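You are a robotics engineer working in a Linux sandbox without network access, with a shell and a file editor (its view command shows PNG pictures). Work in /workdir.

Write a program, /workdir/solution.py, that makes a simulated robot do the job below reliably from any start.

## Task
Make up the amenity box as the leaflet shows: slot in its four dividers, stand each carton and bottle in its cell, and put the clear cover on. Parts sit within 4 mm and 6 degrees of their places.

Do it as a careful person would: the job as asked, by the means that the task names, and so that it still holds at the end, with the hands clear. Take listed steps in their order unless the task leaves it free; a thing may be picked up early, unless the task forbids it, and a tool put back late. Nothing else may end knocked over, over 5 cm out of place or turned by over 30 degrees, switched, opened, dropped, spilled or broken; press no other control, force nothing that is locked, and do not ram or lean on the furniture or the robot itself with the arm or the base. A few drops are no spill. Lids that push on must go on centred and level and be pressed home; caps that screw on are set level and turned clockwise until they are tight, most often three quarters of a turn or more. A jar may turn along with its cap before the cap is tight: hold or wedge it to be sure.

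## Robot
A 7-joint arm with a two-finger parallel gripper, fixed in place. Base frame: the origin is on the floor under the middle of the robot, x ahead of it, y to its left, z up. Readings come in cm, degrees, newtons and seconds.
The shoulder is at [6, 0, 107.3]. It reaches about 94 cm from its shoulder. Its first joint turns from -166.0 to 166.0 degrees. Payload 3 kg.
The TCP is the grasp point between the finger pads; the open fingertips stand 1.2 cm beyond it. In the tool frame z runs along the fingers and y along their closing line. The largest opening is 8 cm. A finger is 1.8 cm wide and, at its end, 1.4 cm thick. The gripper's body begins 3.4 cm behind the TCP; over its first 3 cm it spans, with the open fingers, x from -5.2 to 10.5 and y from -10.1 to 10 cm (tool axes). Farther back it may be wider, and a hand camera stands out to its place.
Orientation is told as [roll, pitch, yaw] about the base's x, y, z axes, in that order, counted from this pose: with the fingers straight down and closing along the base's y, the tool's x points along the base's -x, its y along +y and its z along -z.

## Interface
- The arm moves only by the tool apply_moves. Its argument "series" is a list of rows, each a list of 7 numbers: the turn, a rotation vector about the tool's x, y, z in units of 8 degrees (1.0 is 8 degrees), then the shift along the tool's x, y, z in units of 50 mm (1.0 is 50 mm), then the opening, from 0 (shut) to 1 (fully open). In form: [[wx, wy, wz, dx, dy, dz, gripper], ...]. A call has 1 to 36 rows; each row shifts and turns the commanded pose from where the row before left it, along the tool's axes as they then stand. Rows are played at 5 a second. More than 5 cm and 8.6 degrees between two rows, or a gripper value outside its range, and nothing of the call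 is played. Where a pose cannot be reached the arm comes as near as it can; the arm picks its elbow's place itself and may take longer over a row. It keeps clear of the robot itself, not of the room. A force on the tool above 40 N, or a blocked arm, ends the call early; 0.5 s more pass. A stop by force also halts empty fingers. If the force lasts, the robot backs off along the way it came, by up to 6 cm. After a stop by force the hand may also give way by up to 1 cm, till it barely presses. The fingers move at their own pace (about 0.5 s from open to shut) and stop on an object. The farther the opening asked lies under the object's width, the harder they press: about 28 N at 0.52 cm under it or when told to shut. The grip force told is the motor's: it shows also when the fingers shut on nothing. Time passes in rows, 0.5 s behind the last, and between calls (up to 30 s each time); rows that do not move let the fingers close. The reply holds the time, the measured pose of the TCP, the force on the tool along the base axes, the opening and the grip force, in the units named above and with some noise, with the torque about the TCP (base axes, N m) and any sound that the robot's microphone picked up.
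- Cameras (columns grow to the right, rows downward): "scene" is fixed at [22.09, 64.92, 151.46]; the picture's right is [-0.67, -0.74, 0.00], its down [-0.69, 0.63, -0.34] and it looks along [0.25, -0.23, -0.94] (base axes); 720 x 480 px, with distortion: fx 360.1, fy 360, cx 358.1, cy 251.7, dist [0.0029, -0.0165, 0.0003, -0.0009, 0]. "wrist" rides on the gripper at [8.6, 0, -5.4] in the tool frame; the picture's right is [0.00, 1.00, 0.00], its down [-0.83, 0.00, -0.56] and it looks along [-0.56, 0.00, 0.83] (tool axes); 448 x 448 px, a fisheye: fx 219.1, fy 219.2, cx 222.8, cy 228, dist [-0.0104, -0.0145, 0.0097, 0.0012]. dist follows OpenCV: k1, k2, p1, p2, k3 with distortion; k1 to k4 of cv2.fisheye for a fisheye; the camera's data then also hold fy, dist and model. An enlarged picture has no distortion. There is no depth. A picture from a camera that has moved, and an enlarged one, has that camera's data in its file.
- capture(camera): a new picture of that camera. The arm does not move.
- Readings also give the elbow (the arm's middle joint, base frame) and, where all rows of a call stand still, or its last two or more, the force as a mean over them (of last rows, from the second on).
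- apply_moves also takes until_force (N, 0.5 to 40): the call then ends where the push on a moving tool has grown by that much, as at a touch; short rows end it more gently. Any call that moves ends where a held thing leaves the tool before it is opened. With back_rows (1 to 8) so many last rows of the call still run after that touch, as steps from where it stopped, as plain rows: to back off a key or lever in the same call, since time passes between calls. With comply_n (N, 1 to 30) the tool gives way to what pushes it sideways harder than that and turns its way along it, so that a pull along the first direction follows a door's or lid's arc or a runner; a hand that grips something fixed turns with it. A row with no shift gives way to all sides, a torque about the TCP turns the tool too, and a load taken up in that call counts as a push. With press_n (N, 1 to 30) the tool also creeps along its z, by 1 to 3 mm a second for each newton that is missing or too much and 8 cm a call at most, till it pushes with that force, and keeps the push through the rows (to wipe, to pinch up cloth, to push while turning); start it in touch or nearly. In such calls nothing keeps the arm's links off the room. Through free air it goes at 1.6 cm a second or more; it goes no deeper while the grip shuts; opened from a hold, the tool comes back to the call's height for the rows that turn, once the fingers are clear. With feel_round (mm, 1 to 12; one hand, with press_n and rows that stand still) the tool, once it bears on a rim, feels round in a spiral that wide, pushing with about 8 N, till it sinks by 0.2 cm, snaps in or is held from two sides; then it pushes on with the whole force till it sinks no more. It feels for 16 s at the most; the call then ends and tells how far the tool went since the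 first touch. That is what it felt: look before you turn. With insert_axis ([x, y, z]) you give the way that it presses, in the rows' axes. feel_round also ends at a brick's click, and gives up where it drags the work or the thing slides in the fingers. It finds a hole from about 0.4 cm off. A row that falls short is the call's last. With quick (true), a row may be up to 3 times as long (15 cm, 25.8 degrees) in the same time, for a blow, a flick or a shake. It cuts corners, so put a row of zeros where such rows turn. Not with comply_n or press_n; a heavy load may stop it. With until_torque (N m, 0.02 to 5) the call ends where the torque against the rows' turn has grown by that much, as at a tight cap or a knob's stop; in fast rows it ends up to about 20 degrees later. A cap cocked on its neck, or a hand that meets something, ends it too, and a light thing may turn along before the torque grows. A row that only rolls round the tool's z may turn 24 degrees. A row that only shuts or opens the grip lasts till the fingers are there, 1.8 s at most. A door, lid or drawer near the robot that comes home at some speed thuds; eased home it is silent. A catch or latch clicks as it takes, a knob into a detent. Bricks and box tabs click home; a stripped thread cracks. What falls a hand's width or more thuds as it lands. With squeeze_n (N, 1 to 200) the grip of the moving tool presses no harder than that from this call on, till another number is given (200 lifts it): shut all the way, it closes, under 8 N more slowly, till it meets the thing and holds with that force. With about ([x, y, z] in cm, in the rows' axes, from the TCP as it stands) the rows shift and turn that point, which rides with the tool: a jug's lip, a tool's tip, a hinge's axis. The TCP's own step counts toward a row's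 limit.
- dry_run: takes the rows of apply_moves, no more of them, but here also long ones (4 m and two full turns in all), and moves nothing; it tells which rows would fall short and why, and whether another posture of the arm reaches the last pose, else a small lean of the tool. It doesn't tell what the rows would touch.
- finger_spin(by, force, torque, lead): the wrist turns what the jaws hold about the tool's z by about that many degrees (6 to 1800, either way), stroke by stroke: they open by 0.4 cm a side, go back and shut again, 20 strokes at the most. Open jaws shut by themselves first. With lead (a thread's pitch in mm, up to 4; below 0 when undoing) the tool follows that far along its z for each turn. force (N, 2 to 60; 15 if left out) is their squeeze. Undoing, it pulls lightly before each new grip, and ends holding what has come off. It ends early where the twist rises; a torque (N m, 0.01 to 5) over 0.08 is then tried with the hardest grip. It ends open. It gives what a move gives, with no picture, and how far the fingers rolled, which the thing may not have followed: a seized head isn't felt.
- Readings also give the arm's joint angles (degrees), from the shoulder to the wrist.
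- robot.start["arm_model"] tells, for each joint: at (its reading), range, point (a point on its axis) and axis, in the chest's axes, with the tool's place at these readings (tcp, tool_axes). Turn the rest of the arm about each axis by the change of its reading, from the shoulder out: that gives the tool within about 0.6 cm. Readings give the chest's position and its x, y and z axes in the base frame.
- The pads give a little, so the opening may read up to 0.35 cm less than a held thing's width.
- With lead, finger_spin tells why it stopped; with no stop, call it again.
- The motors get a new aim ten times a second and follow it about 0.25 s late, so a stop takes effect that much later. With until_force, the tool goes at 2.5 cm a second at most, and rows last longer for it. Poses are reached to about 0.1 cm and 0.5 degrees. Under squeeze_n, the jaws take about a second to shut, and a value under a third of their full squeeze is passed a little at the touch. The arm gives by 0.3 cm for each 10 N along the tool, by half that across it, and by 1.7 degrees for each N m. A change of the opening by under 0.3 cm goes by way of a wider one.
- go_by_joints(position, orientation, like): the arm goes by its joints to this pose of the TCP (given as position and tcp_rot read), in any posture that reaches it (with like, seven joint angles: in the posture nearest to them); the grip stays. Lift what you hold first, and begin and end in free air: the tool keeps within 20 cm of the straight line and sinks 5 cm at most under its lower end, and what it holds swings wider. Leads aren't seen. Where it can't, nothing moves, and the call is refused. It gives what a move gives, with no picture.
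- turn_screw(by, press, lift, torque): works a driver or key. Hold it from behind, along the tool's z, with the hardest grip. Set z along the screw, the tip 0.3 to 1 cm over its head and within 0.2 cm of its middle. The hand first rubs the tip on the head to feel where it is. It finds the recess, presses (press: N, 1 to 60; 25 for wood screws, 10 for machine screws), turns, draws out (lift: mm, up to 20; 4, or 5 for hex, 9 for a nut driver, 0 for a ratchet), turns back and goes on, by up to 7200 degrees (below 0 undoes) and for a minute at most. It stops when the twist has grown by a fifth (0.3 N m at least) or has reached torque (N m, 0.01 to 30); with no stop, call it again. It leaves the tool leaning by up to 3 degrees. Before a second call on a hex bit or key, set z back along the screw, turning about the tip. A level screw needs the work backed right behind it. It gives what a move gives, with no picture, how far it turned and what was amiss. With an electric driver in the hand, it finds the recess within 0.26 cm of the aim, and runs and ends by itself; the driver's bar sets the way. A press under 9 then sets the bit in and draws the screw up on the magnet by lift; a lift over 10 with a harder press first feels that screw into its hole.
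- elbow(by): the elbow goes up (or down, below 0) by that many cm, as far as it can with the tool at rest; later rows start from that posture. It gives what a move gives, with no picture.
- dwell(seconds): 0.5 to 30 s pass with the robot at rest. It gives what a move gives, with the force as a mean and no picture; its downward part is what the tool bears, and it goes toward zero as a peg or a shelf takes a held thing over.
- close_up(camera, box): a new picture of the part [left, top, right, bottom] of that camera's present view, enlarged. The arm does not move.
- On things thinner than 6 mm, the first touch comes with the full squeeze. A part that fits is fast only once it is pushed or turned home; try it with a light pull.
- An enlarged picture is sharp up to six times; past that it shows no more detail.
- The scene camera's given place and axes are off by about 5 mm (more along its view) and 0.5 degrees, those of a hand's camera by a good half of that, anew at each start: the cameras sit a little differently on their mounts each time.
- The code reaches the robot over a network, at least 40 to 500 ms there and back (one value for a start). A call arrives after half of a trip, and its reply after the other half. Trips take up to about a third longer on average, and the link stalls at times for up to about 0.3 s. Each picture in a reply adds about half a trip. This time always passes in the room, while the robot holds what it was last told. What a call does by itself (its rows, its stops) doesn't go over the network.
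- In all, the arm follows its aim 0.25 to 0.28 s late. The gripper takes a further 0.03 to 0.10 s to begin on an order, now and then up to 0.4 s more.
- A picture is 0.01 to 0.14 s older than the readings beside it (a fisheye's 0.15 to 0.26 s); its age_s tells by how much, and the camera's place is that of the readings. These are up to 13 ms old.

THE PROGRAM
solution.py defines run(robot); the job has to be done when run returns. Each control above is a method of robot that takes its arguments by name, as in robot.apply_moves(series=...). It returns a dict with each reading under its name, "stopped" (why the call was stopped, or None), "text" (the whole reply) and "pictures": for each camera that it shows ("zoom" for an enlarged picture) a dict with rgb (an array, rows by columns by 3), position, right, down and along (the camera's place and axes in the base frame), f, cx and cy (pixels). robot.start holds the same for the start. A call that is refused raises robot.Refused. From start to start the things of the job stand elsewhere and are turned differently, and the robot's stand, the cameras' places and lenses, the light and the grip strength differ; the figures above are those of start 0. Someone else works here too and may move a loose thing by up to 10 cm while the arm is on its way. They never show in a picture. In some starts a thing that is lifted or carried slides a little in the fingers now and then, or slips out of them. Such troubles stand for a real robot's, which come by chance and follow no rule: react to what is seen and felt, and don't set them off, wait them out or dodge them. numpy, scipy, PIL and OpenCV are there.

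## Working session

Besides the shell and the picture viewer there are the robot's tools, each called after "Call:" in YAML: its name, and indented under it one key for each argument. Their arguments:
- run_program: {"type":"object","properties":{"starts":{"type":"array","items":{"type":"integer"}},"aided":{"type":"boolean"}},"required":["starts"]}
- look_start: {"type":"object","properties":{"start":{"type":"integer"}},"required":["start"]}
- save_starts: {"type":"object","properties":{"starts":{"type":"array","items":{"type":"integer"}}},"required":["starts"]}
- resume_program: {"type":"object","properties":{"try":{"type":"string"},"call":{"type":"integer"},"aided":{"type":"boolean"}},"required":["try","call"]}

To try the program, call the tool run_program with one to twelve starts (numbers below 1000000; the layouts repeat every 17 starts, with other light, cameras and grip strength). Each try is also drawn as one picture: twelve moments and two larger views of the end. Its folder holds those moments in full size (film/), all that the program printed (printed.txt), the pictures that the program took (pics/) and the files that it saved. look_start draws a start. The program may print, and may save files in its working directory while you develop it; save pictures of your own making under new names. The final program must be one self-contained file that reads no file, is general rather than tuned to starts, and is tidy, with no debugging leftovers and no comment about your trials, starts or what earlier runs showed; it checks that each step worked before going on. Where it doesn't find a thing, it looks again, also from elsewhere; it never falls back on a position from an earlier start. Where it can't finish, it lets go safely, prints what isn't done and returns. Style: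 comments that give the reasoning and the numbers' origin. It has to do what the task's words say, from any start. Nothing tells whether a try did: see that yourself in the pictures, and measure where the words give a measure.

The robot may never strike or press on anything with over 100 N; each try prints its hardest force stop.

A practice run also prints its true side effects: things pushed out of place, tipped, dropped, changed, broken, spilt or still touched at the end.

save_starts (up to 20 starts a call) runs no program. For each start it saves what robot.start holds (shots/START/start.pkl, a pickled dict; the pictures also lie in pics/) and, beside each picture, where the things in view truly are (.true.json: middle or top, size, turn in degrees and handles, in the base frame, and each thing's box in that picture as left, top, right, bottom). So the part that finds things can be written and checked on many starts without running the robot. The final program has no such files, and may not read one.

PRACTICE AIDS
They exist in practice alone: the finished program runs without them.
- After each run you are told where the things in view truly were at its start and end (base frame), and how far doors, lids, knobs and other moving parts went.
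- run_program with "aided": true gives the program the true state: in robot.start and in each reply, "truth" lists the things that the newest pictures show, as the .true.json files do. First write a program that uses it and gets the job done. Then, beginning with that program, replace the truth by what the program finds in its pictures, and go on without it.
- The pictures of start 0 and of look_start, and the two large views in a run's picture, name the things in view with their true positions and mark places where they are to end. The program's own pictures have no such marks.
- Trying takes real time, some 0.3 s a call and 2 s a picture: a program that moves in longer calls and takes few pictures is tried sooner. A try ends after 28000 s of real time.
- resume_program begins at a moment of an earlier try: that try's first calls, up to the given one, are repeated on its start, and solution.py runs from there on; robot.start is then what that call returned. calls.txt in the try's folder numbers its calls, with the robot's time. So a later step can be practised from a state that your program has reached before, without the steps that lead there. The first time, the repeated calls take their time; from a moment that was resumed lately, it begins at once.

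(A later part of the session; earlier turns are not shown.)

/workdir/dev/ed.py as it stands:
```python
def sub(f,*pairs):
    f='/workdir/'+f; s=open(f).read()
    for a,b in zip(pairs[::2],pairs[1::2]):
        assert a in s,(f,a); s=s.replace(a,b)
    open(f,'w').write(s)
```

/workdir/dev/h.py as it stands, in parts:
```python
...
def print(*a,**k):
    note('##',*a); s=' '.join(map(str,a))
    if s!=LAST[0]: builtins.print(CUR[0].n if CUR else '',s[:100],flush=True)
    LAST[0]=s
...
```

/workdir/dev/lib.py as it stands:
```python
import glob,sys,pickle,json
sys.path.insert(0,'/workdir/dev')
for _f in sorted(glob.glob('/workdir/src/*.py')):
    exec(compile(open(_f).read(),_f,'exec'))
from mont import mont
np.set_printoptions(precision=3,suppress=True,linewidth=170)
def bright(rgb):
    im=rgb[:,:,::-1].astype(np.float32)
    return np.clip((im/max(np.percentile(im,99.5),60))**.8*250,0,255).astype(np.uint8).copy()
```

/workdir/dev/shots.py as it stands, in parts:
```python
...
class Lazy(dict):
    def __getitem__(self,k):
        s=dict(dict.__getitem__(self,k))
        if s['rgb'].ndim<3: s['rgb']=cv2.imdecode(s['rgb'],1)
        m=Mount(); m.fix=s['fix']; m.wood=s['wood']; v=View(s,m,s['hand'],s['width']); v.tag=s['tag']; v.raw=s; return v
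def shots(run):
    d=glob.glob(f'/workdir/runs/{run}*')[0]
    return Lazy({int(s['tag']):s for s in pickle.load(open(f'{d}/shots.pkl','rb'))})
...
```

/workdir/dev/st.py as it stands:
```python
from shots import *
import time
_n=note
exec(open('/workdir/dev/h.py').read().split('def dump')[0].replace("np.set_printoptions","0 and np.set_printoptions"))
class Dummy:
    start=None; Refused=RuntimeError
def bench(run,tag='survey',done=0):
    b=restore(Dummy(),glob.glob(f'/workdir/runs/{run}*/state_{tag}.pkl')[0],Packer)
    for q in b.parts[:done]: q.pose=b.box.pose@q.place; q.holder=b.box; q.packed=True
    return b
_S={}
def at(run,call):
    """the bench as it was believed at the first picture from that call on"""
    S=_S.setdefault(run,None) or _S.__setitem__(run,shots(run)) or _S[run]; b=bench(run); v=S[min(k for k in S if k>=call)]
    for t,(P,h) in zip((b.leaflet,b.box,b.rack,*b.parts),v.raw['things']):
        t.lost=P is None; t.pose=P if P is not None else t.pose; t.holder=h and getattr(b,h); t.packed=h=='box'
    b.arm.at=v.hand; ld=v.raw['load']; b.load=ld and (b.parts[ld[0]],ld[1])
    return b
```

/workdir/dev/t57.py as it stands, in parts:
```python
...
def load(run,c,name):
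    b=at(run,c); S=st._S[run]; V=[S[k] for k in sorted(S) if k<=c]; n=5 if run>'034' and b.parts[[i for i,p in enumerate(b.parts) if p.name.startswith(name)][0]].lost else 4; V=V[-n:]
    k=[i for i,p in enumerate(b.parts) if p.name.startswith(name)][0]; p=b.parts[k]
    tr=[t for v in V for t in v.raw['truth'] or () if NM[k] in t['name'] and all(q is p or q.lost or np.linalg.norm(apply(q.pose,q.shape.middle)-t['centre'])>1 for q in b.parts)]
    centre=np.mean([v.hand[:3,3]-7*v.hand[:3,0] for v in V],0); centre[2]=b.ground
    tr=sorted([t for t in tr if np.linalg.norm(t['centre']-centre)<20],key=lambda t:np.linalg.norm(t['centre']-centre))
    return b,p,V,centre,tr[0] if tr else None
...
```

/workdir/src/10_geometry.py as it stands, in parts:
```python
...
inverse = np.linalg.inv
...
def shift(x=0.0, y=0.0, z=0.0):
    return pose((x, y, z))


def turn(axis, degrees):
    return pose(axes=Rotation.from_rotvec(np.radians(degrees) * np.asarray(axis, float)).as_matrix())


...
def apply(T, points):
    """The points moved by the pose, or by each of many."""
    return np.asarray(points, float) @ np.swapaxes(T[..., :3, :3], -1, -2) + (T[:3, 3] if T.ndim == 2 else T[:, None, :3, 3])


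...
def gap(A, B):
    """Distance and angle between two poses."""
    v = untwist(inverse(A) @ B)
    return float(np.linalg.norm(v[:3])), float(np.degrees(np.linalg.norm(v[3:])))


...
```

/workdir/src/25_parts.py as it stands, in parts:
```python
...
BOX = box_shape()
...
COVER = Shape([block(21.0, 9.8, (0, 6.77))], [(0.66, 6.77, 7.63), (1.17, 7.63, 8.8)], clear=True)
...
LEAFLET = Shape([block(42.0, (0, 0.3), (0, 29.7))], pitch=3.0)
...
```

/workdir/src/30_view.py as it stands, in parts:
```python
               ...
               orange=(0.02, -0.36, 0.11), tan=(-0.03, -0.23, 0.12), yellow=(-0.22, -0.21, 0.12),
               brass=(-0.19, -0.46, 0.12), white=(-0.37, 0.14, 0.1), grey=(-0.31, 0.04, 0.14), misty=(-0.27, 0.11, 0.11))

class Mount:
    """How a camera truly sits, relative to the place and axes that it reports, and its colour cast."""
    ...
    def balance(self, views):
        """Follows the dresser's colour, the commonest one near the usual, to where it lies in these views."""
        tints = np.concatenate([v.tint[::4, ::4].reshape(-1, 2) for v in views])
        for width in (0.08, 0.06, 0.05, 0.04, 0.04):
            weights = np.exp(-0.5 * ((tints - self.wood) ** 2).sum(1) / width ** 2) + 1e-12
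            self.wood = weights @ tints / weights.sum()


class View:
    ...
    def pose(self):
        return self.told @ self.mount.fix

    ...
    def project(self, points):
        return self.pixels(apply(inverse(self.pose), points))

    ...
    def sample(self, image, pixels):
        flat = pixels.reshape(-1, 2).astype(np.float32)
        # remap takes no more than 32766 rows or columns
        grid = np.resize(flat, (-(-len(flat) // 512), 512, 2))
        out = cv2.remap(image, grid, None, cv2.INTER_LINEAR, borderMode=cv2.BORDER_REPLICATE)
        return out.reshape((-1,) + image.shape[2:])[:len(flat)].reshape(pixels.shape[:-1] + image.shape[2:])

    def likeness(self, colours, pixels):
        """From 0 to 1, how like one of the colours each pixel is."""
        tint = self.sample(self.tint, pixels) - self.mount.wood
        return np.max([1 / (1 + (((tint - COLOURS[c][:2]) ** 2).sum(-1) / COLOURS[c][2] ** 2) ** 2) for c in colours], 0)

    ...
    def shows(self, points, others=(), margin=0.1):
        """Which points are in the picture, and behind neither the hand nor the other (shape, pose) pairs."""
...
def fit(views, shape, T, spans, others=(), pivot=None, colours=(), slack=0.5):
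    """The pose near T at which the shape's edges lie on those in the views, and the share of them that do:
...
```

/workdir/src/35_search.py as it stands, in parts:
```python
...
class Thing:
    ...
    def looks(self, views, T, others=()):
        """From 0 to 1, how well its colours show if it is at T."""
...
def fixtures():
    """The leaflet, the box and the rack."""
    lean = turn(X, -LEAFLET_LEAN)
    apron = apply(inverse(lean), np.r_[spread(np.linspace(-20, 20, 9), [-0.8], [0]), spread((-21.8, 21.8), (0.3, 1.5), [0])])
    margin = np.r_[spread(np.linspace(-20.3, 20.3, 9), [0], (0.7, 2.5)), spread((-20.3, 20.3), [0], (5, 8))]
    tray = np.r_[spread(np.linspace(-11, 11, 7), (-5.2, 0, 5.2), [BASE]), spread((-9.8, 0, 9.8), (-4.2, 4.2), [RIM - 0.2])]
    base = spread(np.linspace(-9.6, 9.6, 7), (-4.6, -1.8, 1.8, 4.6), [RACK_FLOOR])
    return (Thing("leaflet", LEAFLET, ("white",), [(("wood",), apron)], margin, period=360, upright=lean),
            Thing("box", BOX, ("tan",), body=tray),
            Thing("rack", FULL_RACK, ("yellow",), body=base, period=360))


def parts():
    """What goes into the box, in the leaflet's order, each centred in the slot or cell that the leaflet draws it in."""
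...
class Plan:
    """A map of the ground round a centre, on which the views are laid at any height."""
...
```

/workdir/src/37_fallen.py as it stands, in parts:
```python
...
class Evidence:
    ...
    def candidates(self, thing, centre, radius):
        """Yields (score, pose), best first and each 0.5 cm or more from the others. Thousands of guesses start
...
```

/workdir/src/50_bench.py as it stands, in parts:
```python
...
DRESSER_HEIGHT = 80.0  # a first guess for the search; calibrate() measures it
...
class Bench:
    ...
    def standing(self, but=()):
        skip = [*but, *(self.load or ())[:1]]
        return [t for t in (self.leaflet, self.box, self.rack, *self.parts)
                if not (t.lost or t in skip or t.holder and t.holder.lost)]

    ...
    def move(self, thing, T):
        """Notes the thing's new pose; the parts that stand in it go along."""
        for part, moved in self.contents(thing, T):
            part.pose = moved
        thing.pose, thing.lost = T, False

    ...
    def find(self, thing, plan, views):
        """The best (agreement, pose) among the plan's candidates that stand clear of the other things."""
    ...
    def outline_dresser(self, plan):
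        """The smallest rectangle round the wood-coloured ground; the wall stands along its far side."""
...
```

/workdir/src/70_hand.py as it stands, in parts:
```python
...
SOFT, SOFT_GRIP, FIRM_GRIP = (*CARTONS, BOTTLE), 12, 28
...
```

Call:
run_program:
  starts: [284,231,202,219,210,250,222,243]
  aided: true

```text
start 284: the program ran to its end; ended at 53 s after 29 calls; force stops 0; side effects: none; picture: runs/041_start284/film.png
truly, at the start (base frame, cm): amenity box middle [48.2, -43.3, 81.7], turned 76.0 degrees; plain long divider middle [66.2, -27.5, 82.2], turned -44.0 degrees; grooved long divider middle [63.7, -30.1, 82.2], turned -44.0 degrees; short divider middle [57.8, -29.1, 82.2], turned -44.0 degrees; short divider middle [65.0, -36.0, 82.2], turned -44.0 degrees; dental kit carton middle [38.5, -56.2, 82.0], turned -45.0 degrees; dental kit carton middle [32.4, -84.2, 82.0], turned -128.0 degrees; shower cap carton middle [16.9, -72.5, 82.3], turned -41.0 degrees; sewing kit carton middle [34.9, -64.5, 82.3], turned -84.0 degrees; lotion bottle middle [29.1, -75.0, 82.9], turned 67.0 degrees; lotion bottle middle [20.6, -57.9, 82.9], turned 84.0 degrees; clear cover middle [75.7, -24.4, 84.4], turned -47.0 degrees; leaflet middle [63.9, -58.2, 94.3], turned -135.0 degrees
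truly, at the end (base frame, cm): amenity box middle [48.2, -43.3, 81.7], turned 76.0 degrees; plain long divider middle [66.2, -27.5, 82.2], turned -44.0 degrees; grooved long divider middle [63.7, -30.1, 82.2], turned -44.0 degrees; short divider middle [57.8, -29.1, 82.2], turned -44.0 degrees; short divider middle [65.0, -36.0, 82.2], turned -44.0 degrees; dental kit carton middle [38.5, -56.2, 82.0], turned -45.0 degrees; dental kit carton middle [32.4, -84.2, 82.0], turned -128.0 degrees; shower cap carton middle [16.9, -72.5, 82.3], turned -41.0 degrees; sewing kit carton middle [34.9, -64.5, 82.3], turned -84.0 degrees; lotion bottle middle [29.1, -75.0, 82.9], turned 67.0 degrees; lotion bottle middle [20.6, -57.9, 82.9], turned 84.0 degrees; clear cover middle [75.7, -24.4, 84.4], turned -47.0 degrees; divider rack middle [63.8, -30.0, 80.8], turned -134.0 degrees; leaflet middle [63.9, -58.2, 94.3], turned -135.0 degrees; top amenity cupboard drawer middle [28.5, -63.9, 63.0], slid to 0.0 (shut 0.0, open 30.8)
truly, parts that move: top amenity cupboard drawer slides from 0 (shut) to 308 (open) mm: 0 at the start, 0 to 0 on the way, 0 at the end
29 lost []

start 231: the program ran to its end; ended at 56 s after 29 calls; force stops 0; side effects: none; picture: runs/041_start231/film.png
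truly, at the start (base frame, cm): amenity box middle [57.3, 53.5, 81.7], turned -33.0 degrees; plain long divider middle [39.7, 69.8, 82.2], turned 43.0 degrees; grooved long divider middle [42.2, 67.2, 82.2], turned 43.0 degrees; short divider middle [40.8, 61.3, 82.2], turned 43.0 degrees; short divider middle [48.1, 68.1, 82.2], turned 43.0 degrees; dental kit carton middle [66.8, 42.1, 82.0], turned 45.0 degrees; dental kit carton middle [70.7, 38.1, 82.0], turned 49.0 degrees; shower cap carton middle [45.3, 46.2, 82.3], turned -57.0 degrees; sewing kit carton middle [73.5, 24.4, 82.3], turned 23.0 degrees; lotion bottle middle [80.3, 21.9, 82.9], turned 45.0 degrees; lotion bottle middle [76.8, 34.9, 82.9], turned -22.0 degrees; clear cover middle [29.5, 75.2, 84.4], turned -149.0 degrees
truly, at the end (base frame, cm): amenity box middle [57.3, 53.5, 81.7], turned -33.0 degrees; plain long divider middle [39.7, 69.8, 82.2], turned 43.0 degrees; grooved long divider middle [42.2, 67.2, 82.2], turned 43.0 degrees; short divider middle [40.8, 61.3, 82.2], turned 43.0 degrees; short divider middle [48.1, 68.1, 82.2], turned 43.0 degrees; dental kit carton middle [66.8, 42.1, 82.0], turned 45.0 degrees; dental kit carton middle [70.7, 38.1, 82.0], turned 49.0 degrees; shower cap carton middle [45.3, 46.2, 82.3], turned -57.0 degrees; sewing kit carton middle [73.5, 24.4, 82.3], turned 23.0 degrees; lotion bottle middle [80.3, 21.9, 82.9], turned 45.0 degrees; lotion bottle middle [76.8, 34.9, 82.9], turned -22.0 degrees; clear cover middle [29.5, 75.2, 84.4], turned -149.0 degrees; leaflet middle [72.8, 64.6, 94.3], turned -46.0 degrees; divider rack middle [42.1, 67.3, 80.8], turned -47.0 degrees
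truly, parts that move: top amenity cupboard drawer slides from 0 (shut) to 308 (open) mm: 0 at the start, 0 to 0 on the way, 0 at the end
29 lost []

start 202: the program ran to its end; ended at 55 s after 29 calls; force stops 0; side effects: none; picture: runs/041_start202/film.png
truly, at the start (base frame, cm): amenity box middle [38.6, 52.4, 81.7], turned -41.0 degrees; plain long divider middle [24.7, 70.0, 82.2], turned 45.0 degrees; grooved long divider middle [27.3, 67.4, 82.2], turned 45.0 degrees; short divider middle [26.2, 61.5, 82.2], turned 45.0 degrees; short divider middle [33.2, 68.6, 82.2], turned 45.0 degrees; dental kit carton middle [52.7, 43.3, 82.0], turned 47.0 degrees; dental kit carton middle [65.5, 24.5, 82.0], turned -135.0 degrees; shower cap carton middle [68.0, 16.6, 82.3], turned -105.0 degrees; sewing kit carton middle [73.9, 36.6, 82.3], turned -78.0 degrees; lotion bottle middle [64.4, 46.2, 82.9], turned 111.0 degrees; lotion bottle middle [35.7, 41.4, 82.9], turned 163.0 degrees; clear cover middle [15.0, 74.8, 84.4], turned 42.0 degrees; divider rack middle [27.2, 67.5, 80.8], turned -45.0 degrees
truly, at the end (base frame, cm): amenity box middle [38.6, 52.4, 81.7], turned -41.0 degrees; plain long divider middle [24.7, 70.0, 82.2], turned 45.0 degrees; grooved long divider middle [27.3, 67.4, 82.2], turned 45.0 degrees; short divider middle [26.2, 61.5, 82.2], turned 45.0 degrees; short divider middle [33.2, 68.6, 82.2], turned 45.0 degrees; dental kit carton middle [52.7, 43.3, 82.0], turned 47.0 degrees; dental kit carton middle [65.5, 24.5, 82.0], turned -135.0 degrees; shower cap carton middle [68.0, 16.6, 82.3], turned -105.0 degrees; sewing kit carton middle [73.9, 36.6, 82.3], turned -78.0 degrees; lotion bottle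 middle [64.4, 46.2, 82.9], turned 111.0 degrees; lotion bottle middle [35.7, 41.4, 82.9], turned 163.0 degrees; clear cover middle [15.0, 74.8, 84.4], turned 42.0 degrees; divider rack middle [27.2, 67.5, 80.8], turned -45.0 degrees; leaflet middle [52.4, 70.1, 94.3], turned -44.0 degrees
truly, parts that move: top amenity cupboard drawer slides from 0 (shut) to 308 (open) mm: 0 at the start, 0 to 0 on the way, 0 at the end
29 lost []

start 219: the program ran to its end; ended at 60 s after 29 calls; force stops 0; side effects: none; picture: runs/041_start219/film.png
truly, at the start (base frame, cm): amenity box middle [38.6, 52.4, 81.7], turned -41.0 degrees; plain long divider middle [24.7, 70.0, 82.2], turned 45.0 degrees; grooved long divider middle [27.3, 67.4, 82.2], turned 45.0 degrees; short divider middle [26.2, 61.5, 82.2], turned 45.0 degrees; short divider middle [33.2, 68.6, 82.2], turned 45.0 degrees; dental kit carton middle [52.7, 43.3, 82.0], turned 47.0 degrees; dental kit carton middle [65.5, 24.5, 82.0], turned -135.0 degrees; shower cap carton middle [68.0, 16.6, 82.3], turned -105.0 degrees; sewing kit carton middle [73.9, 36.6, 82.3], turned -78.0 degrees; lotion bottle middle [64.4, 46.2, 82.9], turned 111.0 degrees; lotion bottle middle [35.7, 41.4, 82.9], turned 163.0 degrees; clear cover middle [15.0, 74.8, 84.4], turned 42.0 degrees; divider rack middle [27.2, 67.5, 80.8], turned -45.0 degrees
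truly, at the end (base frame, cm): amenity box middle [38.6, 52.4, 81.7], turned -41.0 degrees; plain long divider middle [24.7, 70.0, 82.2], turned 45.0 degrees; grooved long divider middle [27.3, 67.4, 82.2], turned 45.0 degrees; short divider middle [26.2, 61.5, 82.2], turned 45.0 degrees; short divider middle [33.2, 68.6, 82.2], turned 45.0 degrees; dental kit carton middle [52.7, 43.3, 82.0], turned 47.0 degrees; dental kit carton middle [65.5, 24.5, 82.0], turned -135.0 degrees; shower cap carton middle [68.0, 16.6, 82.3], turned -105.0 degrees; sewing kit carton middle [73.9, 36.6, 82.3], turned -78.0 degrees; lotion bottle middle [64.4, 46.2, 82.9], turned 111.0 degrees; lotion bottle middle [35.7, 41.4, 82.9], turned 163.0 degrees; clear cover middle [15.0, 74.8, 84.4], turned 42.0 degrees; divider rack middle [27.2, 67.5, 80.8], turned -45.0 degrees; leaflet middle [52.4, 70.1, 94.3], turned -44.0 degrees; top amenity cupboard drawer middle [60.4, 32.1, 63.0], slid to 0.0 (shut 0.0, open 30.8)
truly, parts that move: top amenity cupboard drawer slides from 0 (shut) to 308 (open) mm: 0 at the start, 0 to 0 on the way, 0 at the end
29 lost []

start 210: the program ran to its end; ended at 54 s after 29 calls; force stops 0; side effects: none; picture: runs/041_start210/film.png
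truly, at the start (base frame, cm): amenity box middle [51.9, 54.9, 81.7], turned -124.0 degrees; plain long divider middle [37.9, 69.9, 82.2], turned 43.0 degrees; grooved long divider middle [40.4, 67.2, 82.2], turned 43.0 degrees; short divider middle [39.0, 61.3, 82.2], turned 43.0 degrees; short divider middle [46.3, 68.2, 82.2], turned 43.0 degrees; dental kit carton middle [60.4, 40.7, 82.0], turned -99.0 degrees; dental kit carton middle [78.4, 44.5, 82.0], turned -45.0 degrees; shower cap carton middle [75.4, 33.5, 82.3], turned -167.0 degrees; sewing kit carton middle [78.4, 26.5, 82.3], turned -115.0 degrees; lotion bottle middle [65.6, 27.3, 82.9], turned -157.0 degrees; lotion bottle middle [68.6, 35.9, 82.9], turned -32.0 degrees; clear cover middle [25.8, 78.7, 84.4], turned 39.0 degrees; divider rack middle [40.3, 67.3, 80.8], turned -47.0 degrees
truly, at the end (base frame, cm): amenity box middle [51.9, 54.9, 81.7], turned -124.0 degrees; plain long divider middle [37.9, 69.9, 82.2], turned 43.0 degrees; grooved long divider middle [40.4, 67.2, 82.2], turned 43.0 degrees; short divider middle [39.0, 61.3, 82.2], turned 43.0 degrees; short divider middle [46.3, 68.2, 82.2], turned 43.0 degrees; dental kit carton middle [60.4, 40.7, 82.0], turned -99.0 degrees; dental kit carton middle [78.4, 44.5, 82.0], turned -45.0 degrees; shower cap carton middle [75.4, 33.5, 82.3], turned -167.0 degrees; sewing kit carton middle [78.4, 26.5, 82.3], turned -115.0 degrees; lotion bottle middle [65.6, 27.3, 82.9], turned -157.0 degrees; lotion bottle middle [68.6, 35.9, 82.9], turned -32.0 degrees; clear cover middle [25.8, 78.7, 84.4], turned 39.0 degrees; divider rack middle [40.3, 67.3, 80.8], turned -47.0 degrees; leaflet middle [65.6, 72.2, 94.3], turned -44.0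 degrees; top amenity cupboard drawer middle [71.0, 35.6, 63.0], slid to 0.0 (shut 0.0, open 30.8)
truly, parts that move: top amenity cupboard drawer slides from 0 (shut) to 308 (open) mm: 0 at the start, 0 to 0 on the way, 0 at the end
29 lost []

start 250: the program ran to its end; ended at 62 s after 29 calls; force stops 0; side effects: none; picture: runs/041_start250/film.png
truly, at the start (base frame, cm): amenity box middle [48.2, -43.3, 81.7], turned 76.0 degrees; plain long divider middle [66.2, -27.5, 82.2], turned -44.0 degrees; grooved long divider middle [63.7, -30.1, 82.2], turned -44.0 degrees; short divider middle [57.8, -29.1, 82.2], turned -44.0 degrees; short divider middle [65.0, -36.0, 82.2], turned -44.0 degrees; dental kit carton middle [38.5, -56.2, 82.0], turned -45.0 degrees; dental kit carton middle [32.4, -84.2, 82.0], turned -128.0 degrees; shower cap carton middle [16.9, -72.5, 82.3], turned -41.0 degrees; sewing kit carton middle [34.9, -64.5, 82.3], turned -84.0 degrees; lotion bottle middle [29.1, -75.0, 82.9], turned 67.0 degrees; lotion bottle middle [20.6, -57.9, 82.9], turned 84.0 degrees; clear cover middle [75.7, -24.4, 84.4], turned -47.0 degrees; divider rack middle [63.8, -30.0, 80.8], turned -134.0 degrees; leaflet middle [63.9, -58.2, 94.3], turned -135.0 degrees
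truly, at the end (base frame, cm): amenity box middle [48.2, -43.3, 81.7], turned 76.0 degrees; plain long divider middle [66.2, -27.5, 82.2], turned -44.0 degrees; grooved long divider middle [63.7, -30.1, 82.2], turned -44.0 degrees; short divider middle [57.8, -29.1, 82.2], turned -44.0 degrees; short divider middle [65.0, -36.0, 82.2], turned -44.0 degrees; dental kit carton middle [38.5, -56.2, 82.0], turned -45.0 degrees; dental kit carton middle [32.4, -84.2, 82.0], turned -128.0 degrees; shower cap carton middle [16.9, -72.5, 82.3], turned -41.0 degrees; sewing kit carton middle [34.9, -64.5, 82.3], turned -84.0 degrees; lotion bottle middle [29.1, -75.0, 82.9], turned 67.0 degrees; lotion bottle middle [20.6, -57.9, 82.9], turned 84.0 degrees; clear cover middle [75.7, -24.4, 84.4], turned -47.0 degrees; divider rack middle [63.8, -30.0, 80.8], turned -134.0 degrees; leaflet middle [63.9, -58.2, 94.3], turned -135.0 degrees; top amenity cupboard drawer middle [28.5, -63.9, 63.0], slid to 0.0 (shut 0.0, open 30.8)
truly, parts that move: top amenity cupboard drawer slides from 0 (shut) to 308 (open) mm: 0 at the start, 0 to 0 on the way, 0 at the end
29 lost []

start 222: the program ran to its end; ended at 51 s after 29 calls; force stops 0; side effects: none; picture: runs/041_start222/film.png
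truly, at the start (base frame, cm): amenity box middle [50.1, 48.4, 81.7], turned -32.0 degrees; plain long divider middle [34.3, 65.2, 82.2], turned 47.0 degrees; grooved long divider middle [37.0, 62.8, 82.2], turned 47.0 degrees; short divider middle [36.1, 56.8, 82.2], turned 47.0 degrees; short divider middle [42.8, 64.2, 82.2], turned 47.0 degrees; dental kit carton middle [89.4, 36.5, 82.0], turned -43.0 degrees; dental kit carton middle [66.2, 32.5, 82.0], turned 50.0 degrees; shower cap carton middle [87.9, 28.5, 82.3], turned -171.0 degrees; sewing kit carton middle [73.9, 30.9, 82.3], turned 27.0 degrees; lotion bottle middle [76.2, 21.8, 82.9], turned -40.0 degrees; lotion bottle middle [74.8, 13.7, 82.9], turned -19.0 degrees; clear cover middle [25.8, 70.9, 84.4], turned 42.0 degrees; divider rack middle [36.9, 62.9, 80.8], turned -43.0 degrees
truly, at the end (base frame, cm): amenity box middle [50.1, 48.4, 81.7], turned -32.0 degrees; plain long divider middle [34.3, 65.2, 82.2], turned 47.0 degrees; grooved long divider middle [37.0, 62.8, 82.2], turned 47.0 degrees; short divider middle [36.1, 56.8, 82.2], turned 47.0 degrees; short divider middle [42.8, 64.2, 82.2], turned 47.0 degrees; dental kit carton middle [89.4, 36.5, 82.0], turned -43.0 degrees; dental kit carton middle [66.2, 32.5, 82.0], turned 50.0 degrees; shower cap carton middle [87.9, 28.5, 82.3], turned -171.0 degrees; sewing kit carton middle [73.9, 30.9, 82.3], turned 27.0 degrees; lotion bottle middle [76.2, 21.8, 82.9], turned -40.0 degrees; lotion bottle middle [74.8, 13.7, 82.9], turned -19.0 degrees; clear cover middle [25.8, 70.9, 84.4], turned 42.0 degrees; divider rack middle [36.9, 62.9, 80.8], turned -43.0 degrees; leaflet middle [66.0, 64.2, 94.3], turned -46.0 degrees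; top amenity cupboard drawer middle [71.0, 28.5, 63.0], slid to 0.0 (shut 0.0, open 30.8)
truly, parts that move: top amenity cupboard drawer slides from 0 (shut) to 308 (open) mm: 0 at the start, 0 to 0 on the way, 0 at the end
29 lost []

start 243: the program ran to its end; ended at 61 s after 29 calls; force stops 0; side effects: none; picture: runs/041_start243/film.png
truly, at the start (base frame, cm): amenity box middle [44.3, 54.4, 81.7], turned -45.0 degrees; plain long divider middle [23.5, 67.9, 82.2], turned 51.0 degrees; grooved long divider middle [26.3, 65.6, 82.2], turned 51.0 degrees; short divider middle [25.7, 59.6, 82.2], turned 51.0 degrees; short divider middle [32.0, 67.4, 82.2], turned 51.0 degrees; dental kit carton middle [43.4, 36.6, 82.0], turned -20.0 degrees; dental kit carton middle [62.3, 24.6, 82.0], turned 140.0 degrees; shower cap carton middle [33.0, 45.9, 82.3], turned -178.0 degrees; sewing kit carton middle [61.3, 16.9, 82.3], turned -20.0 degrees; lotion bottle middle [60.0, 46.9, 82.9], turned 58.0 degrees; lotion bottle middle [73.3, 25.5, 82.9], turned -90.0 degrees; clear cover middle [20.4, 78.4, 84.4], turned 43.0 degrees
truly, at the end (base frame, cm): amenity box middle [44.3, 54.4, 81.7], turned -45.0 degrees; plain long divider middle [23.5, 67.9, 82.2], turned 51.0 degrees; grooved long divider middle [26.3, 65.6, 82.2], turned 51.0 degrees; short divider middle [25.7, 59.6, 82.2], turned 51.0 degrees; short divider middle [32.0, 67.4, 82.2], turned 51.0 degrees; dental kit carton middle [43.4, 36.6, 82.0], turned -20.0 degrees; dental kit carton middle [62.3, 24.6, 82.0], turned 140.0 degrees; shower cap carton middle [33.0, 45.9, 82.3], turned -178.0 degrees; sewing kit carton middle [61.3, 16.9, 82.3], turned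 -20.0 degrees; lotion bottle middle [60.0, 46.9, 82.9], turned 58.0 degrees; lotion bottle middle [73.3, 25.5, 82.9], turned -90.0 degrees; clear cover middle [20.4, 78.4, 84.4], turned 43.0 degrees; leaflet middle [54.9, 67.5, 94.3], turned -43.0 degrees; divider rack middle [26.2, 65.7, 80.8], turned -39.0 degrees; top amenity cupboard drawer middle [60.3, 32.1, 63.0], slid to 0.0 (shut 0.0, open 30.8)
truly, parts that move: top amenity cupboard drawer slides from 0 (shut) to 308 (open) mm: 0 at the start, 0 to 0 on the way, 0 at the end
29 lost []
```

```bash
cd /workdir/dev && python3 - <<'E'
from ed import sub
sub('src/30_view.py','''brass=(-0.19, -0.46, 0.12), white=(-0.37, 0.14, 0.1), grey=(-0.31, 0.04, 0.14), misty=(-0.27, 0.11, 0.11))''',
'''brass=(-0.19, -0.46, 0.12), white=(-0.37, 0.14, 0.1), grey=(-0.31, 0.04, 0.14), misty=(-0.27, 0.11, 0.11),
               paper=(-0.33, 0.11, 0.13))''')
sub('src/35_search.py','Thing("leaflet", LEAFLET, ("white",)','Thing("leaflet", LEAFLET, ("paper",)')
E
cat > t64.py <<'E'
from st import *
import os,builtins
P=builtins.print
def note(*a): pass
i,n=map(int,sys.argv[1].split('/'))
runs=[os.path.basename(d) for pat in sys.argv[2:] for d in sorted(glob.glob(f'/workdir/runs/{pat}*'))][i::n]
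for run in runs:
    S=shots(run); ks=list(S)
    if 19 not in S: P(run,'skip'); continue
    try: ref=bench(run)
    except Exception: ref=None
    b=bench('041_start243'); b.leaflet,b.box,b.rack=fixtures(); b.parts=parts(); b.ground=DRESSER_HEIGHT; b.top=None
    m=Mount(); W=[S[k] for k in (6,9,12,15,18)]; C=[S[k] for k in (7,10,13,16,19)]
    for v in W+C: v.mount=m
    m.wood=S[6].raw['wood']; m.balance(C); b.eye.mount=m
    b.move(b.box,S[6].raw['things'][1][0]); b.arm.shoulder=ref.arm.shoulder if ref else b.arm.shoulder
    plan=Plan(W,b.box.pose[:3,3],55); b.outline_dresser(plan)
    log=[]; j=b.judge
    b.judge=lambda *a:(log.append(j(*a)),log[-1])[1]
    a,T=b.find(b.leaflet,plan,C)
    P(run,'%.2f'%a,[round(float(x),2) for x,_ in log],T is not None and T[:2,3].round(1),ref and np.round(gap(T,ref.leaflet.pose),1),flush=True)
E
export OMP_NUM_THREADS=1; (python3 t64.py 0/2 041 035 032 033 > /tmp/o0 &  python3 t64.py 1/2 041 035 032 033 > /tmp/o1; wait); cat /tmp/o0 /tmp/o1
```

```text
041_start202 0.60 [0.6, 0.19, 0.29, 0.15, 0.21, 0.16, 0.27, 0.2] [47.6 64.9] [0.1 0.1]
041_start219 0.57 [0.57, 0.19, 0.31, 0.16, 0.24, 0.16, 0.24, 0.17] [47.  64.7] [0.5 0.2]
041_start231 0.70 [0.7, 0.22, 0.32, 0.21, 0.27, 0.18, 0.32, 0.2] [67.5 59.7] [0.4 0.2]
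041_start250 0.60 [0.6, 0.17, 0.38, 0.14, 0.28, 0.16, 0.29, 0.17] [ 58.9 -53. ] [0.2 0.1]
035_start153 0.64 [0.64, 0.18, 0.26, 0.15, 0.32, 0.14, 0.34, 0.14] [61.5 58.4] [0.3 0.2]
035_start155 0.63 [0.63, 0.18, 0.28, 0.15, 0.38, 0.17, 0.26, 0.18] [61.9 64.3] [0.3 0.2]
035_start157 0.64 [0.64, 0.19, 0.52, 0.17, 0.17, 0.13, 0.2, 0.16] [59.5 66.8] [0.7 0. ]
035_start159 0.64 [0.64, 0.21, 0.33, 0.17, 0.28, 0.19, 0.26, 0.2] [60.8 67.2] [0.2 0.1]
035_start162 0.72 [0.72, 0.17, 0.3, 0.15, 0.4, 0.14, 0.43, 0.13] [45.4 75. ] [0.4 0.1]
035_start167 0.62 [0.62, 0.16, 0.25, 0.15, 0.18, 0.15, 0.22, 0.16] [47.7 70.5] [0.6 0. ]
032_start106 0.65 [0.65, 0.19, 0.2, 0.14, 0.3, 0.16, 0.3, 0.2] [59.3 67.1] [0.6 0.1]
032_start111 0.58 [0.58, 0.18, 0.37, 0.18, 0.34, 0.17, 0.39, 0.17] [46.1 75.2] [0.6 0.1]
032_start113 0.62 [0.62, 0.18, 0.43, 0.15, 0.4, 0.19, 0.29, 0.16] [60.2 58.8] [0.3 0.2]
032_start116 0.64 [0.64, 0.18, 0.27, 0.15, 0.48, 0.18, 0.2, 0.13] [48.2 70.9] [0.5 1. ]
033_start120 0.64 [0.64, 0.18, 0.31, 0.16, 0.29, 0.1, 0.31, 0.09] [60.9 59.3] [0.2 0.1]
033_start125 0.64 [0.64, 0.2, 0.48, 0.17, 0.41, 0.19, 0.28, 0.18] [61.1 67.3] [0.6 0.4]
033_start131 0.52 [0.52, 0.16, 0.26, 0.14, 0.26, 0.17, 0.18, 0.11] [ 58.8 -53.4] [0.4 0.2]
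041_start210 0.60 [0.36, 0.15, 0.6, 0.16, 0.32, 0.14, 0.25, 0.15] [60.4 67.2] [0.2 0.1]
041_start222 0.68 [0.68, 0.16, 0.31, 0.16, 0.23, 0.14, 0.35, 0.18] [61. 59.] [0.4 0.1]
041_start243 0.61 [0.61, 0.19, 0.22, 0.15, 0.25, 0.16, 0.23, 0.13] [49.8 62.1] [0.4 0. ]
041_start284 0.60 [0.6, 0.15, 0.2, 0.17, 0.21, 0.18, 0.21, 0.14] [ 58.8 -53.3] [0.2 0.1]
035_start154 0.67 [0.67, 0.18, 0.31, 0.17, 0.67, 0.16, 0.3, 0.17] [61.  59.6] [0.1 0.2]
035_start156 0.66 [0.66, 0.2, 0.43, 0.18, 0.42, 0.16, 0.14, 0.13] [52.2 68.7] [0.1 0. ]
035_start158 0.41 [0.22, 0.13, 0.41, 0.17, 0.12, 0.11, 0.12, 0.11] [50.3 62.2] None
035_start161 0.65 [0.65, 0.16, 0.19, 0.17, 0.28, 0.14, 0.3, 0.15] [51.2 68.6] [0.1 0.1]
035_start165 0.50 [0.5, 0.2, 0.2, 0.13, 0.34, 0.16, 0.23, 0.14] [ 58.7 -53.2] [0.2 0.2]
035_start169 0.54 [0.54, 0.17, 0.32, 0.14, 0.47, 0.17, 0.4, 0.12] [49.4 69.1] [0.6 0. ]
032_start109 0.61 [0.61, 0.17, 0.28, 0.13, 0.36, 0.17, 0.29, 0.13] [46.  66.6] [0.4 0.2]
032_start112 0.67 [0.31, 0.18, 0.67, 0.17, 0.26, 0.17, 0.25, 0.15] [67.8 59.6] [0.3 0.1]
032_start115 0.56 [0.56, 0.22, 0.37, 0.19, 0.45, 0.24, 0.25, 0.2] [46.7 59.1] [0.2 0.1]
032_start117 0.59 [0.59, 0.18, 0.2, 0.14, 0.23, 0.15, 0.25, 0.16] [47.4 65.2] [0.1 0.1]
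033_start122 0.61 [0.61, 0.19, 0.27, 0.18, 0.32, 0.19, 0.18, 0.13] [51.7 67.7] [1.  0.2]
033_start127 0.64 [0.64, 0.18, 0.29, 0.15, 0.31, 0.16, 0.17, 0.17] [51.  68.5] [0.2 0.2]
033_start135 0.62 [0.62, 0.18, 0.22, 0.18, 0.44, 0.15, 0.3, 0.13] [49.9 70. ] [0.5 0.3]
```

```bash
cd /workdir/dev && cat >> t64.py <<'E'
    if len(runs)<3:
        for colours,points in b.leaflet.marks:
            pts=apply(T,points); tt=np.concatenate([v.sample(v.tint,v.project(pts))[v.shows(pts)] for v in C])-m.wood
            P(colours,np.concatenate([v.likeness(colours,v.project(pts))[v.shows(pts)] for v in C]).mean(),np.percentile(tt,[20,50,80],axis=0).round(2).tolist())
        P(a/b.leaflet.looks(C,T), [round(s,2) for s,_ in itertools.islice(plan.candidates(b.leaflet),8)])
E
python3 t64.py 0/1 035_start158 041_start243; python3 shots.py 035_start153 4 0.7 376 384 385 -384 -385 -387 -389 -391 -393 -395 414 464
```

```text
035_start158 0.41 [0.22, 0.13, 0.41, 0.17, 0.12, 0.11, 0.12, 0.11] [50.3 62.2] None
('paper',) 0.6325132830784265 [[-0.28, 0.02], [-0.26, 0.04], [-0.2, 0.06]]
('wood',) 0.7861441823622825 [[0.01, -0.05], [0.03, -0.02], [0.05, -0.0]]
0.5873853069463494 [0.66, 0.61, 0.57, 0.57, 0.56, 0.52, 0.51, 0.51]
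041_start243 0.61 [0.61, 0.19, 0.22, 0.15, 0.25, 0.16, 0.23, 0.13] [49.8 62.1] [0.4 0. ]
('paper',) 0.8684431131847185 [[-0.36, 0.1], [-0.35, 0.15], [-0.28, 0.15]]
('wood',) 0.8906918357481565 [[-0.04, -0.01], [-0.03, 0.01], [0.0, 0.03]]
0.7049131894676178 [0.65, 0.6, 0.59, 0.58, 0.57, 0.57, 0.57, 0.57]
```

View /workdir/dev/a.png

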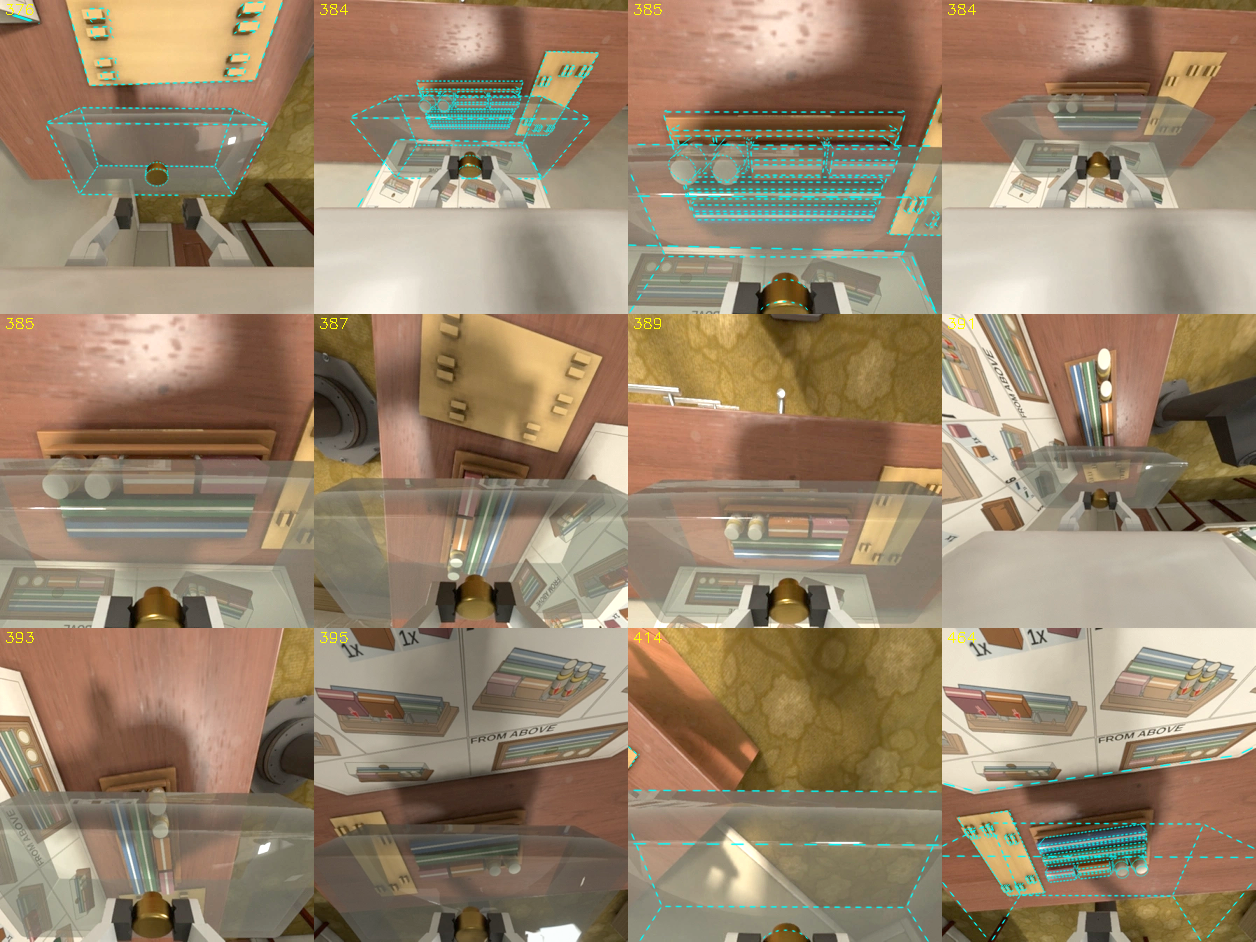

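```bash
cd /workdir/dev && cat > t65.py <<'E'
from st import *
import os,builtins
P=builtins.print
def note(*a): pass
i,n=map(int,sys.argv[1].split('/'))
runs=[os.path.basename(d) for pat in sys.argv[2:] for d in sorted(glob.glob(f'/workdir/runs/{pat}*'))][i::n]
out=[]
for run in runs:
    S=shots(run)
    ks=[k for k in S if dict.__getitem__(S,k)['load'] and dict.__getitem__(S,k)['load'][0]==10]
    ks=[k for k in ks if k-1 in ks][:2]
    for k in ks:
        b=at(run,k); views=[S[k-1],S[k]]
        if b.box.lost: continue
        def sc(D):
            M=b.box.pose@D@inverse(b.box.pose)
            scr=[(t.shape,M@t.pose if t.holder is b.box or t is b.box else t.pose) for t in b.standing()]+[(COVER,b.arm.at@b.load[1])]
            soft=[p for p in b.parts if p.shape in SOFT]
            r=[]
            for p in soft:
                o=[s for s in scr if not (s[0] is p.shape and np.allclose(s[1],M@p.pose))]
                r.append(fit(views,p.shape,M@p.pose,(0.15,0.1,0,1,0,0.3),o)[1])
            o=[s for s in scr if s[0] is not BOX]
            return np.mean(r),fit(views,BOX,M@b.box.pose,(0.1,0.1,0,0,0,0.3),o)[1]
        r=np.array([sc(D) for D in (np.eye(4),shift(1),shift(y=0.6),shift(y=-1),shift(3),shift(y=2.3),shift(-2,-2)@turn(Z,10),shift(6,3))])
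        P(run[4:],k,r[:,0].round(2),r[:,1].round(2),flush=True)
E
export OMP_NUM_THREADS=1; (python3 t65.py 0/2 035 032 > /tmp/o0 &  python3 t65.py 1/2 035 032 > /tmp/o1; wait); cat /tmp/o0 /tmp/o1 | sed 's/0\././g'
```

```text
start153 385 [.48 .42 .67 .45 .41 .36 .39 .35] [.56 .47 .58 .46 .44 .51 .34 .41]
start155 352 [.67 .49 .45 .45 .51 .43 .4  .35] [.59 .42 .47 .49 .45 .39 .41 .37]
start155 356 [.65 .45 .44 .49 .44 .41 .37 .33] [.59 .42 .44 .51 .39 .48 .41 .23]
start157 375 [.75 .5  .44 .34 .53 .56 .34 .38] [.6  .47 .44 .51 .37 .26 .3  .17]
start157 379 [.64 .55 .43 .36 .47 .52 .37 .4 ] [.56 .45 .51 .46 .41 .25 .34 .36]
start159 360 [.73 .51 .53 .49 .56 .53 .34 .37] [.68 .49 .52 .49 .46 .52 .36 .24]
start159 364 [.75 .53 .55 .46 .58 .53 .32 .39] [.76 .6  .51 .55 .52 .38 .3  .23]
start162 337 [.75 .57 .54 .57 .55 .54 .45 .4 ] [.59 .43 .45 .4  .4  .4  .38 .5 ]
start162 341 [.74 .53 .55 .56 .56 .52 .45 .39] [.61 .4  .5  .36 .45 .53 .39 .45]
start167 335 [.72 .54 .51 .52 .51 .5  .43 .4 ] [.56 .44 .56 .54 .43 .51 .33 .41]
start167 339 [.69 .49 .53 .51 .52 .52 .44 .46] [.53 .46 .56 .55 .46 .45 .34 .49]
start106 360 [.77 .54 .48 .41 .54 .4  .37 .43] [.62 .47 .54 .44 .58 .31 .34 .2 ]
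start106 364 [.65 .57 .39 .41 .53 .41 .38 .4 ] [.53 .42 .46 .52 .47 .29 .35 .41]
start111 337 [.76 .59 .6  .63 .54 .53 .46 .37] [.62 .41 .5  .35 .43 .41 .39 .43]
start111 341 [.72 .53 .54 .52 .56 .51 .4  .44] [.66 .41 .51 .41 .42 .46 .37 .43]
start113 338 [.75 .55 .51 .51 .57 .54 .37 .48] [.65 .53 .52 .45 .52 .39 .38 .35]
start113 342 [.74 .51 .54 .47 .55 .52 .33 .4 ] [.64 .53 .66 .52 .56 .39 .39 .32]
start116 509 [.7  .48 .43 .46 .47 .42 .35 .35] [.6  .49 .45 .54 .42 .47 .37 .37]
start116 513 [.69 .49 .43 .46 .52 .47 .35 .33] [.61 .47 .41 .57 .47 .44 .28 .26]
start154 360 [.66 .45 .4  .44 .46 .42 .38 .32] [.62 .46 .48 .5  .45 .5  .38 .37]
start154 364 [.69 .48 .44 .48 .5  .43 .37 .3 ] [.59 .45 .39 .54 .43 .47 .43 .3 ]
start156 356 [.7  .49 .51 .49 .5  .43 .33 .35] [.53 .44 .51 .68 .4  .4  .34 .24]
start156 360 [.65 .46 .51 .41 .48 .41 .31 .36] [.53 .46 .47 .5  .39 .33 .3  .25]
start161 401 [.75 .53 .46 .5  .53 .44 .41 .37] [.6  .48 .47 .56 .48 .44 .42 .38]
start161 405 [.75 .47 .47 .5  .52 .41 .37 .34] [.58 .49 .39 .55 .47 .42 .44 .41]
start165 358 [.67 .45 .51 .42 .5  .47 .28 .4 ] [.66 .5  .55 .46 .46 .35 .34 .32]
start165 362 [.68 .46 .44 .42 .53 .45 .29 .39] [.67 .55 .52 .53 .44 .35 .31 .3 ]
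start169 448 [.71 .46 .45 .44 .49 .5  .34 .34] [.65 .48 .38 .63 .5  .45 .31 .31]
start169 452 [.74 .49 .6  .47 .53 .46 .36 .37] [.61 .41 .48 .62 .42 .49 .34 .3 ]
start109 342 [.73 .5  .49 .45 .49 .41 .35 .34] [.55 .39 .46 .45 .39 .31 .32 .32]
start109 346 [.72 .47 .5  .45 .46 .41 .32 .38] [.57 .41 .47 .44 .4  .36 .33 .3 ]
start112 374 [.68 .51 .45 .46 .52 .43 .36 .4 ] [.6  .51 .47 .52 .45 .31 .39 .34]
start112 378 [.67 .48 .59 .43 .46 .44 .34 .34] [.61 .45 .5  .48 .38 .39 .4  .34]
start115 338 [.72 .5  .46 .49 .51 .44 .37 .39] [.58 .48 .56 .49 .45 .34 .44 .34]
start115 342 [.75 .5  .45 .52 .53 .44 .37 .37] [.58 .49 .4  .53 .45 .44 .43 .26]
start117 327 [.67 .46 .46 .48 .46 .43 .4  .35] [.64 .49 .45 .52 .44 .43 .42 .27]
start117 331 [.71 .52 .49 .47 .48 .46 .39 .34] [.64 .51 .5  .48 .42 .43 .41 .29]
```

```bash
cd /workdir && python3 - <<'E'
import glob,re,numpy as np
n=0
for f in sorted(glob.glob('runs/03[0-5]*/log.txt')):
    L=open(f).read().split('\n'); cur=''
    for l in L:
        if ' MOVE ' in l: cur=l.split('MOVE')[1].split('[')[0]
        m=re.match(r'\s*(\d+) (box|rack) ([\d.]+) \[(.*)\]',l)
        if m:
            v=np.array(m[4].split(),float); n+=1
            if np.abs(v[:2]).max()>1.3 or float(m[3])<0.5: print(f[5:-8],cur,l.strip())
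print(n)
E
cd dev; python3 shots.py 035_start153 3 0.9 351 354 355
```

```text
030_start74  cover  344 box 0.52 [-0.2 -2.  -0.3]
030_start74  cover  354 box 0.57 [-0.3  1.5  0.1]
030_start80  cover  367 box 0.46 [-0.2  0.3 -0. ]
030_start84  cover  432 box 0.49 [ 0.2 -0.4  0.2]
030_start84  cover  441 box 0.58 [-0.2  5.7  0.6]
030_start84  cover  459 box 0.57 [-0.1 -5.3 -0.8]
031_start85  plain long divider  113 rack 0.32 [-1.6  0.7 -0. ]
031_start87  grooved long divider  207 rack 0.71 [-0.1 -4.4  0.2]
031_start87  grooved long divider  288 rack 0.73 [ 0.1  1.6 -0.6]
031_start93  plain long divider  133 rack 0.65 [-0.4 -4.8  0.6]
032_start109  right bottle  327 box 0.52 [-0.1 -1.8 -0.5]
032_start112  left bottle  287 box 0.65 [-0.4  3.9  0.4]
032_start112  right bottle  351 box 0.57 [-0.4 -3.8 -0.1]
032_start116  left short divider  193 rack 0.63 [ 1.2 -1.9  1. ]
032_start116  left bottle  427 box 0.68 [-0.5 -1.6  0.1]
032_start116  right bottle  454 box 0.59 [-0.3 -1.8  0.2]
033_start120  grooved long divider  149 rack 0.50 [-1.6  5.2  2.6]
033_start120  grooved long divider  182 rack 0.53 [0.8 6.2 2.8]
033_start120  grooved long divider  197 rack 0.63 [ 0.2 -3.4  2.3]
033_start122  grooved long divider  216 rack 0.70 [-0.6 -1.5  0.5]
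033_start125  left short divider  293 box 0.77 [-1.5  8.9  2.7]
033_start125  right short divider  672 box 0.64 [-1.5  1.2 -0.2]
033_start125  right short divider  680 box 0.74 [ 1.4 -0.9  0.1]
033_start135  grooved long divider  266 box 0.77 [-0.9 -2.2 -0.8]
034_start135  left short divider  174 box 0.77 [ 3.3  2.  -0.3]
035_start153  right bottle  354 box 0.62 [ 0.1 -3.4 -0. ]
035_start153  cover  385 box 0.48 [-0.  0.  0.]
035_start154  shower cap  256 box 0.69 [ 2.  -0.4  0.3]
035_start157  left short divider  116 box 0.74 [-0.3 -1.4  0.1]
035_start161  right short divider  155 box 0.74 [ 0.  -1.4 -0.3]
035_start169  left bottle  385 box 0.73 [-0.6 -1.6  0.4]
035_start169  right bottle  433 box 0.71 [-1.4 -1.5  0.2]
1396
```

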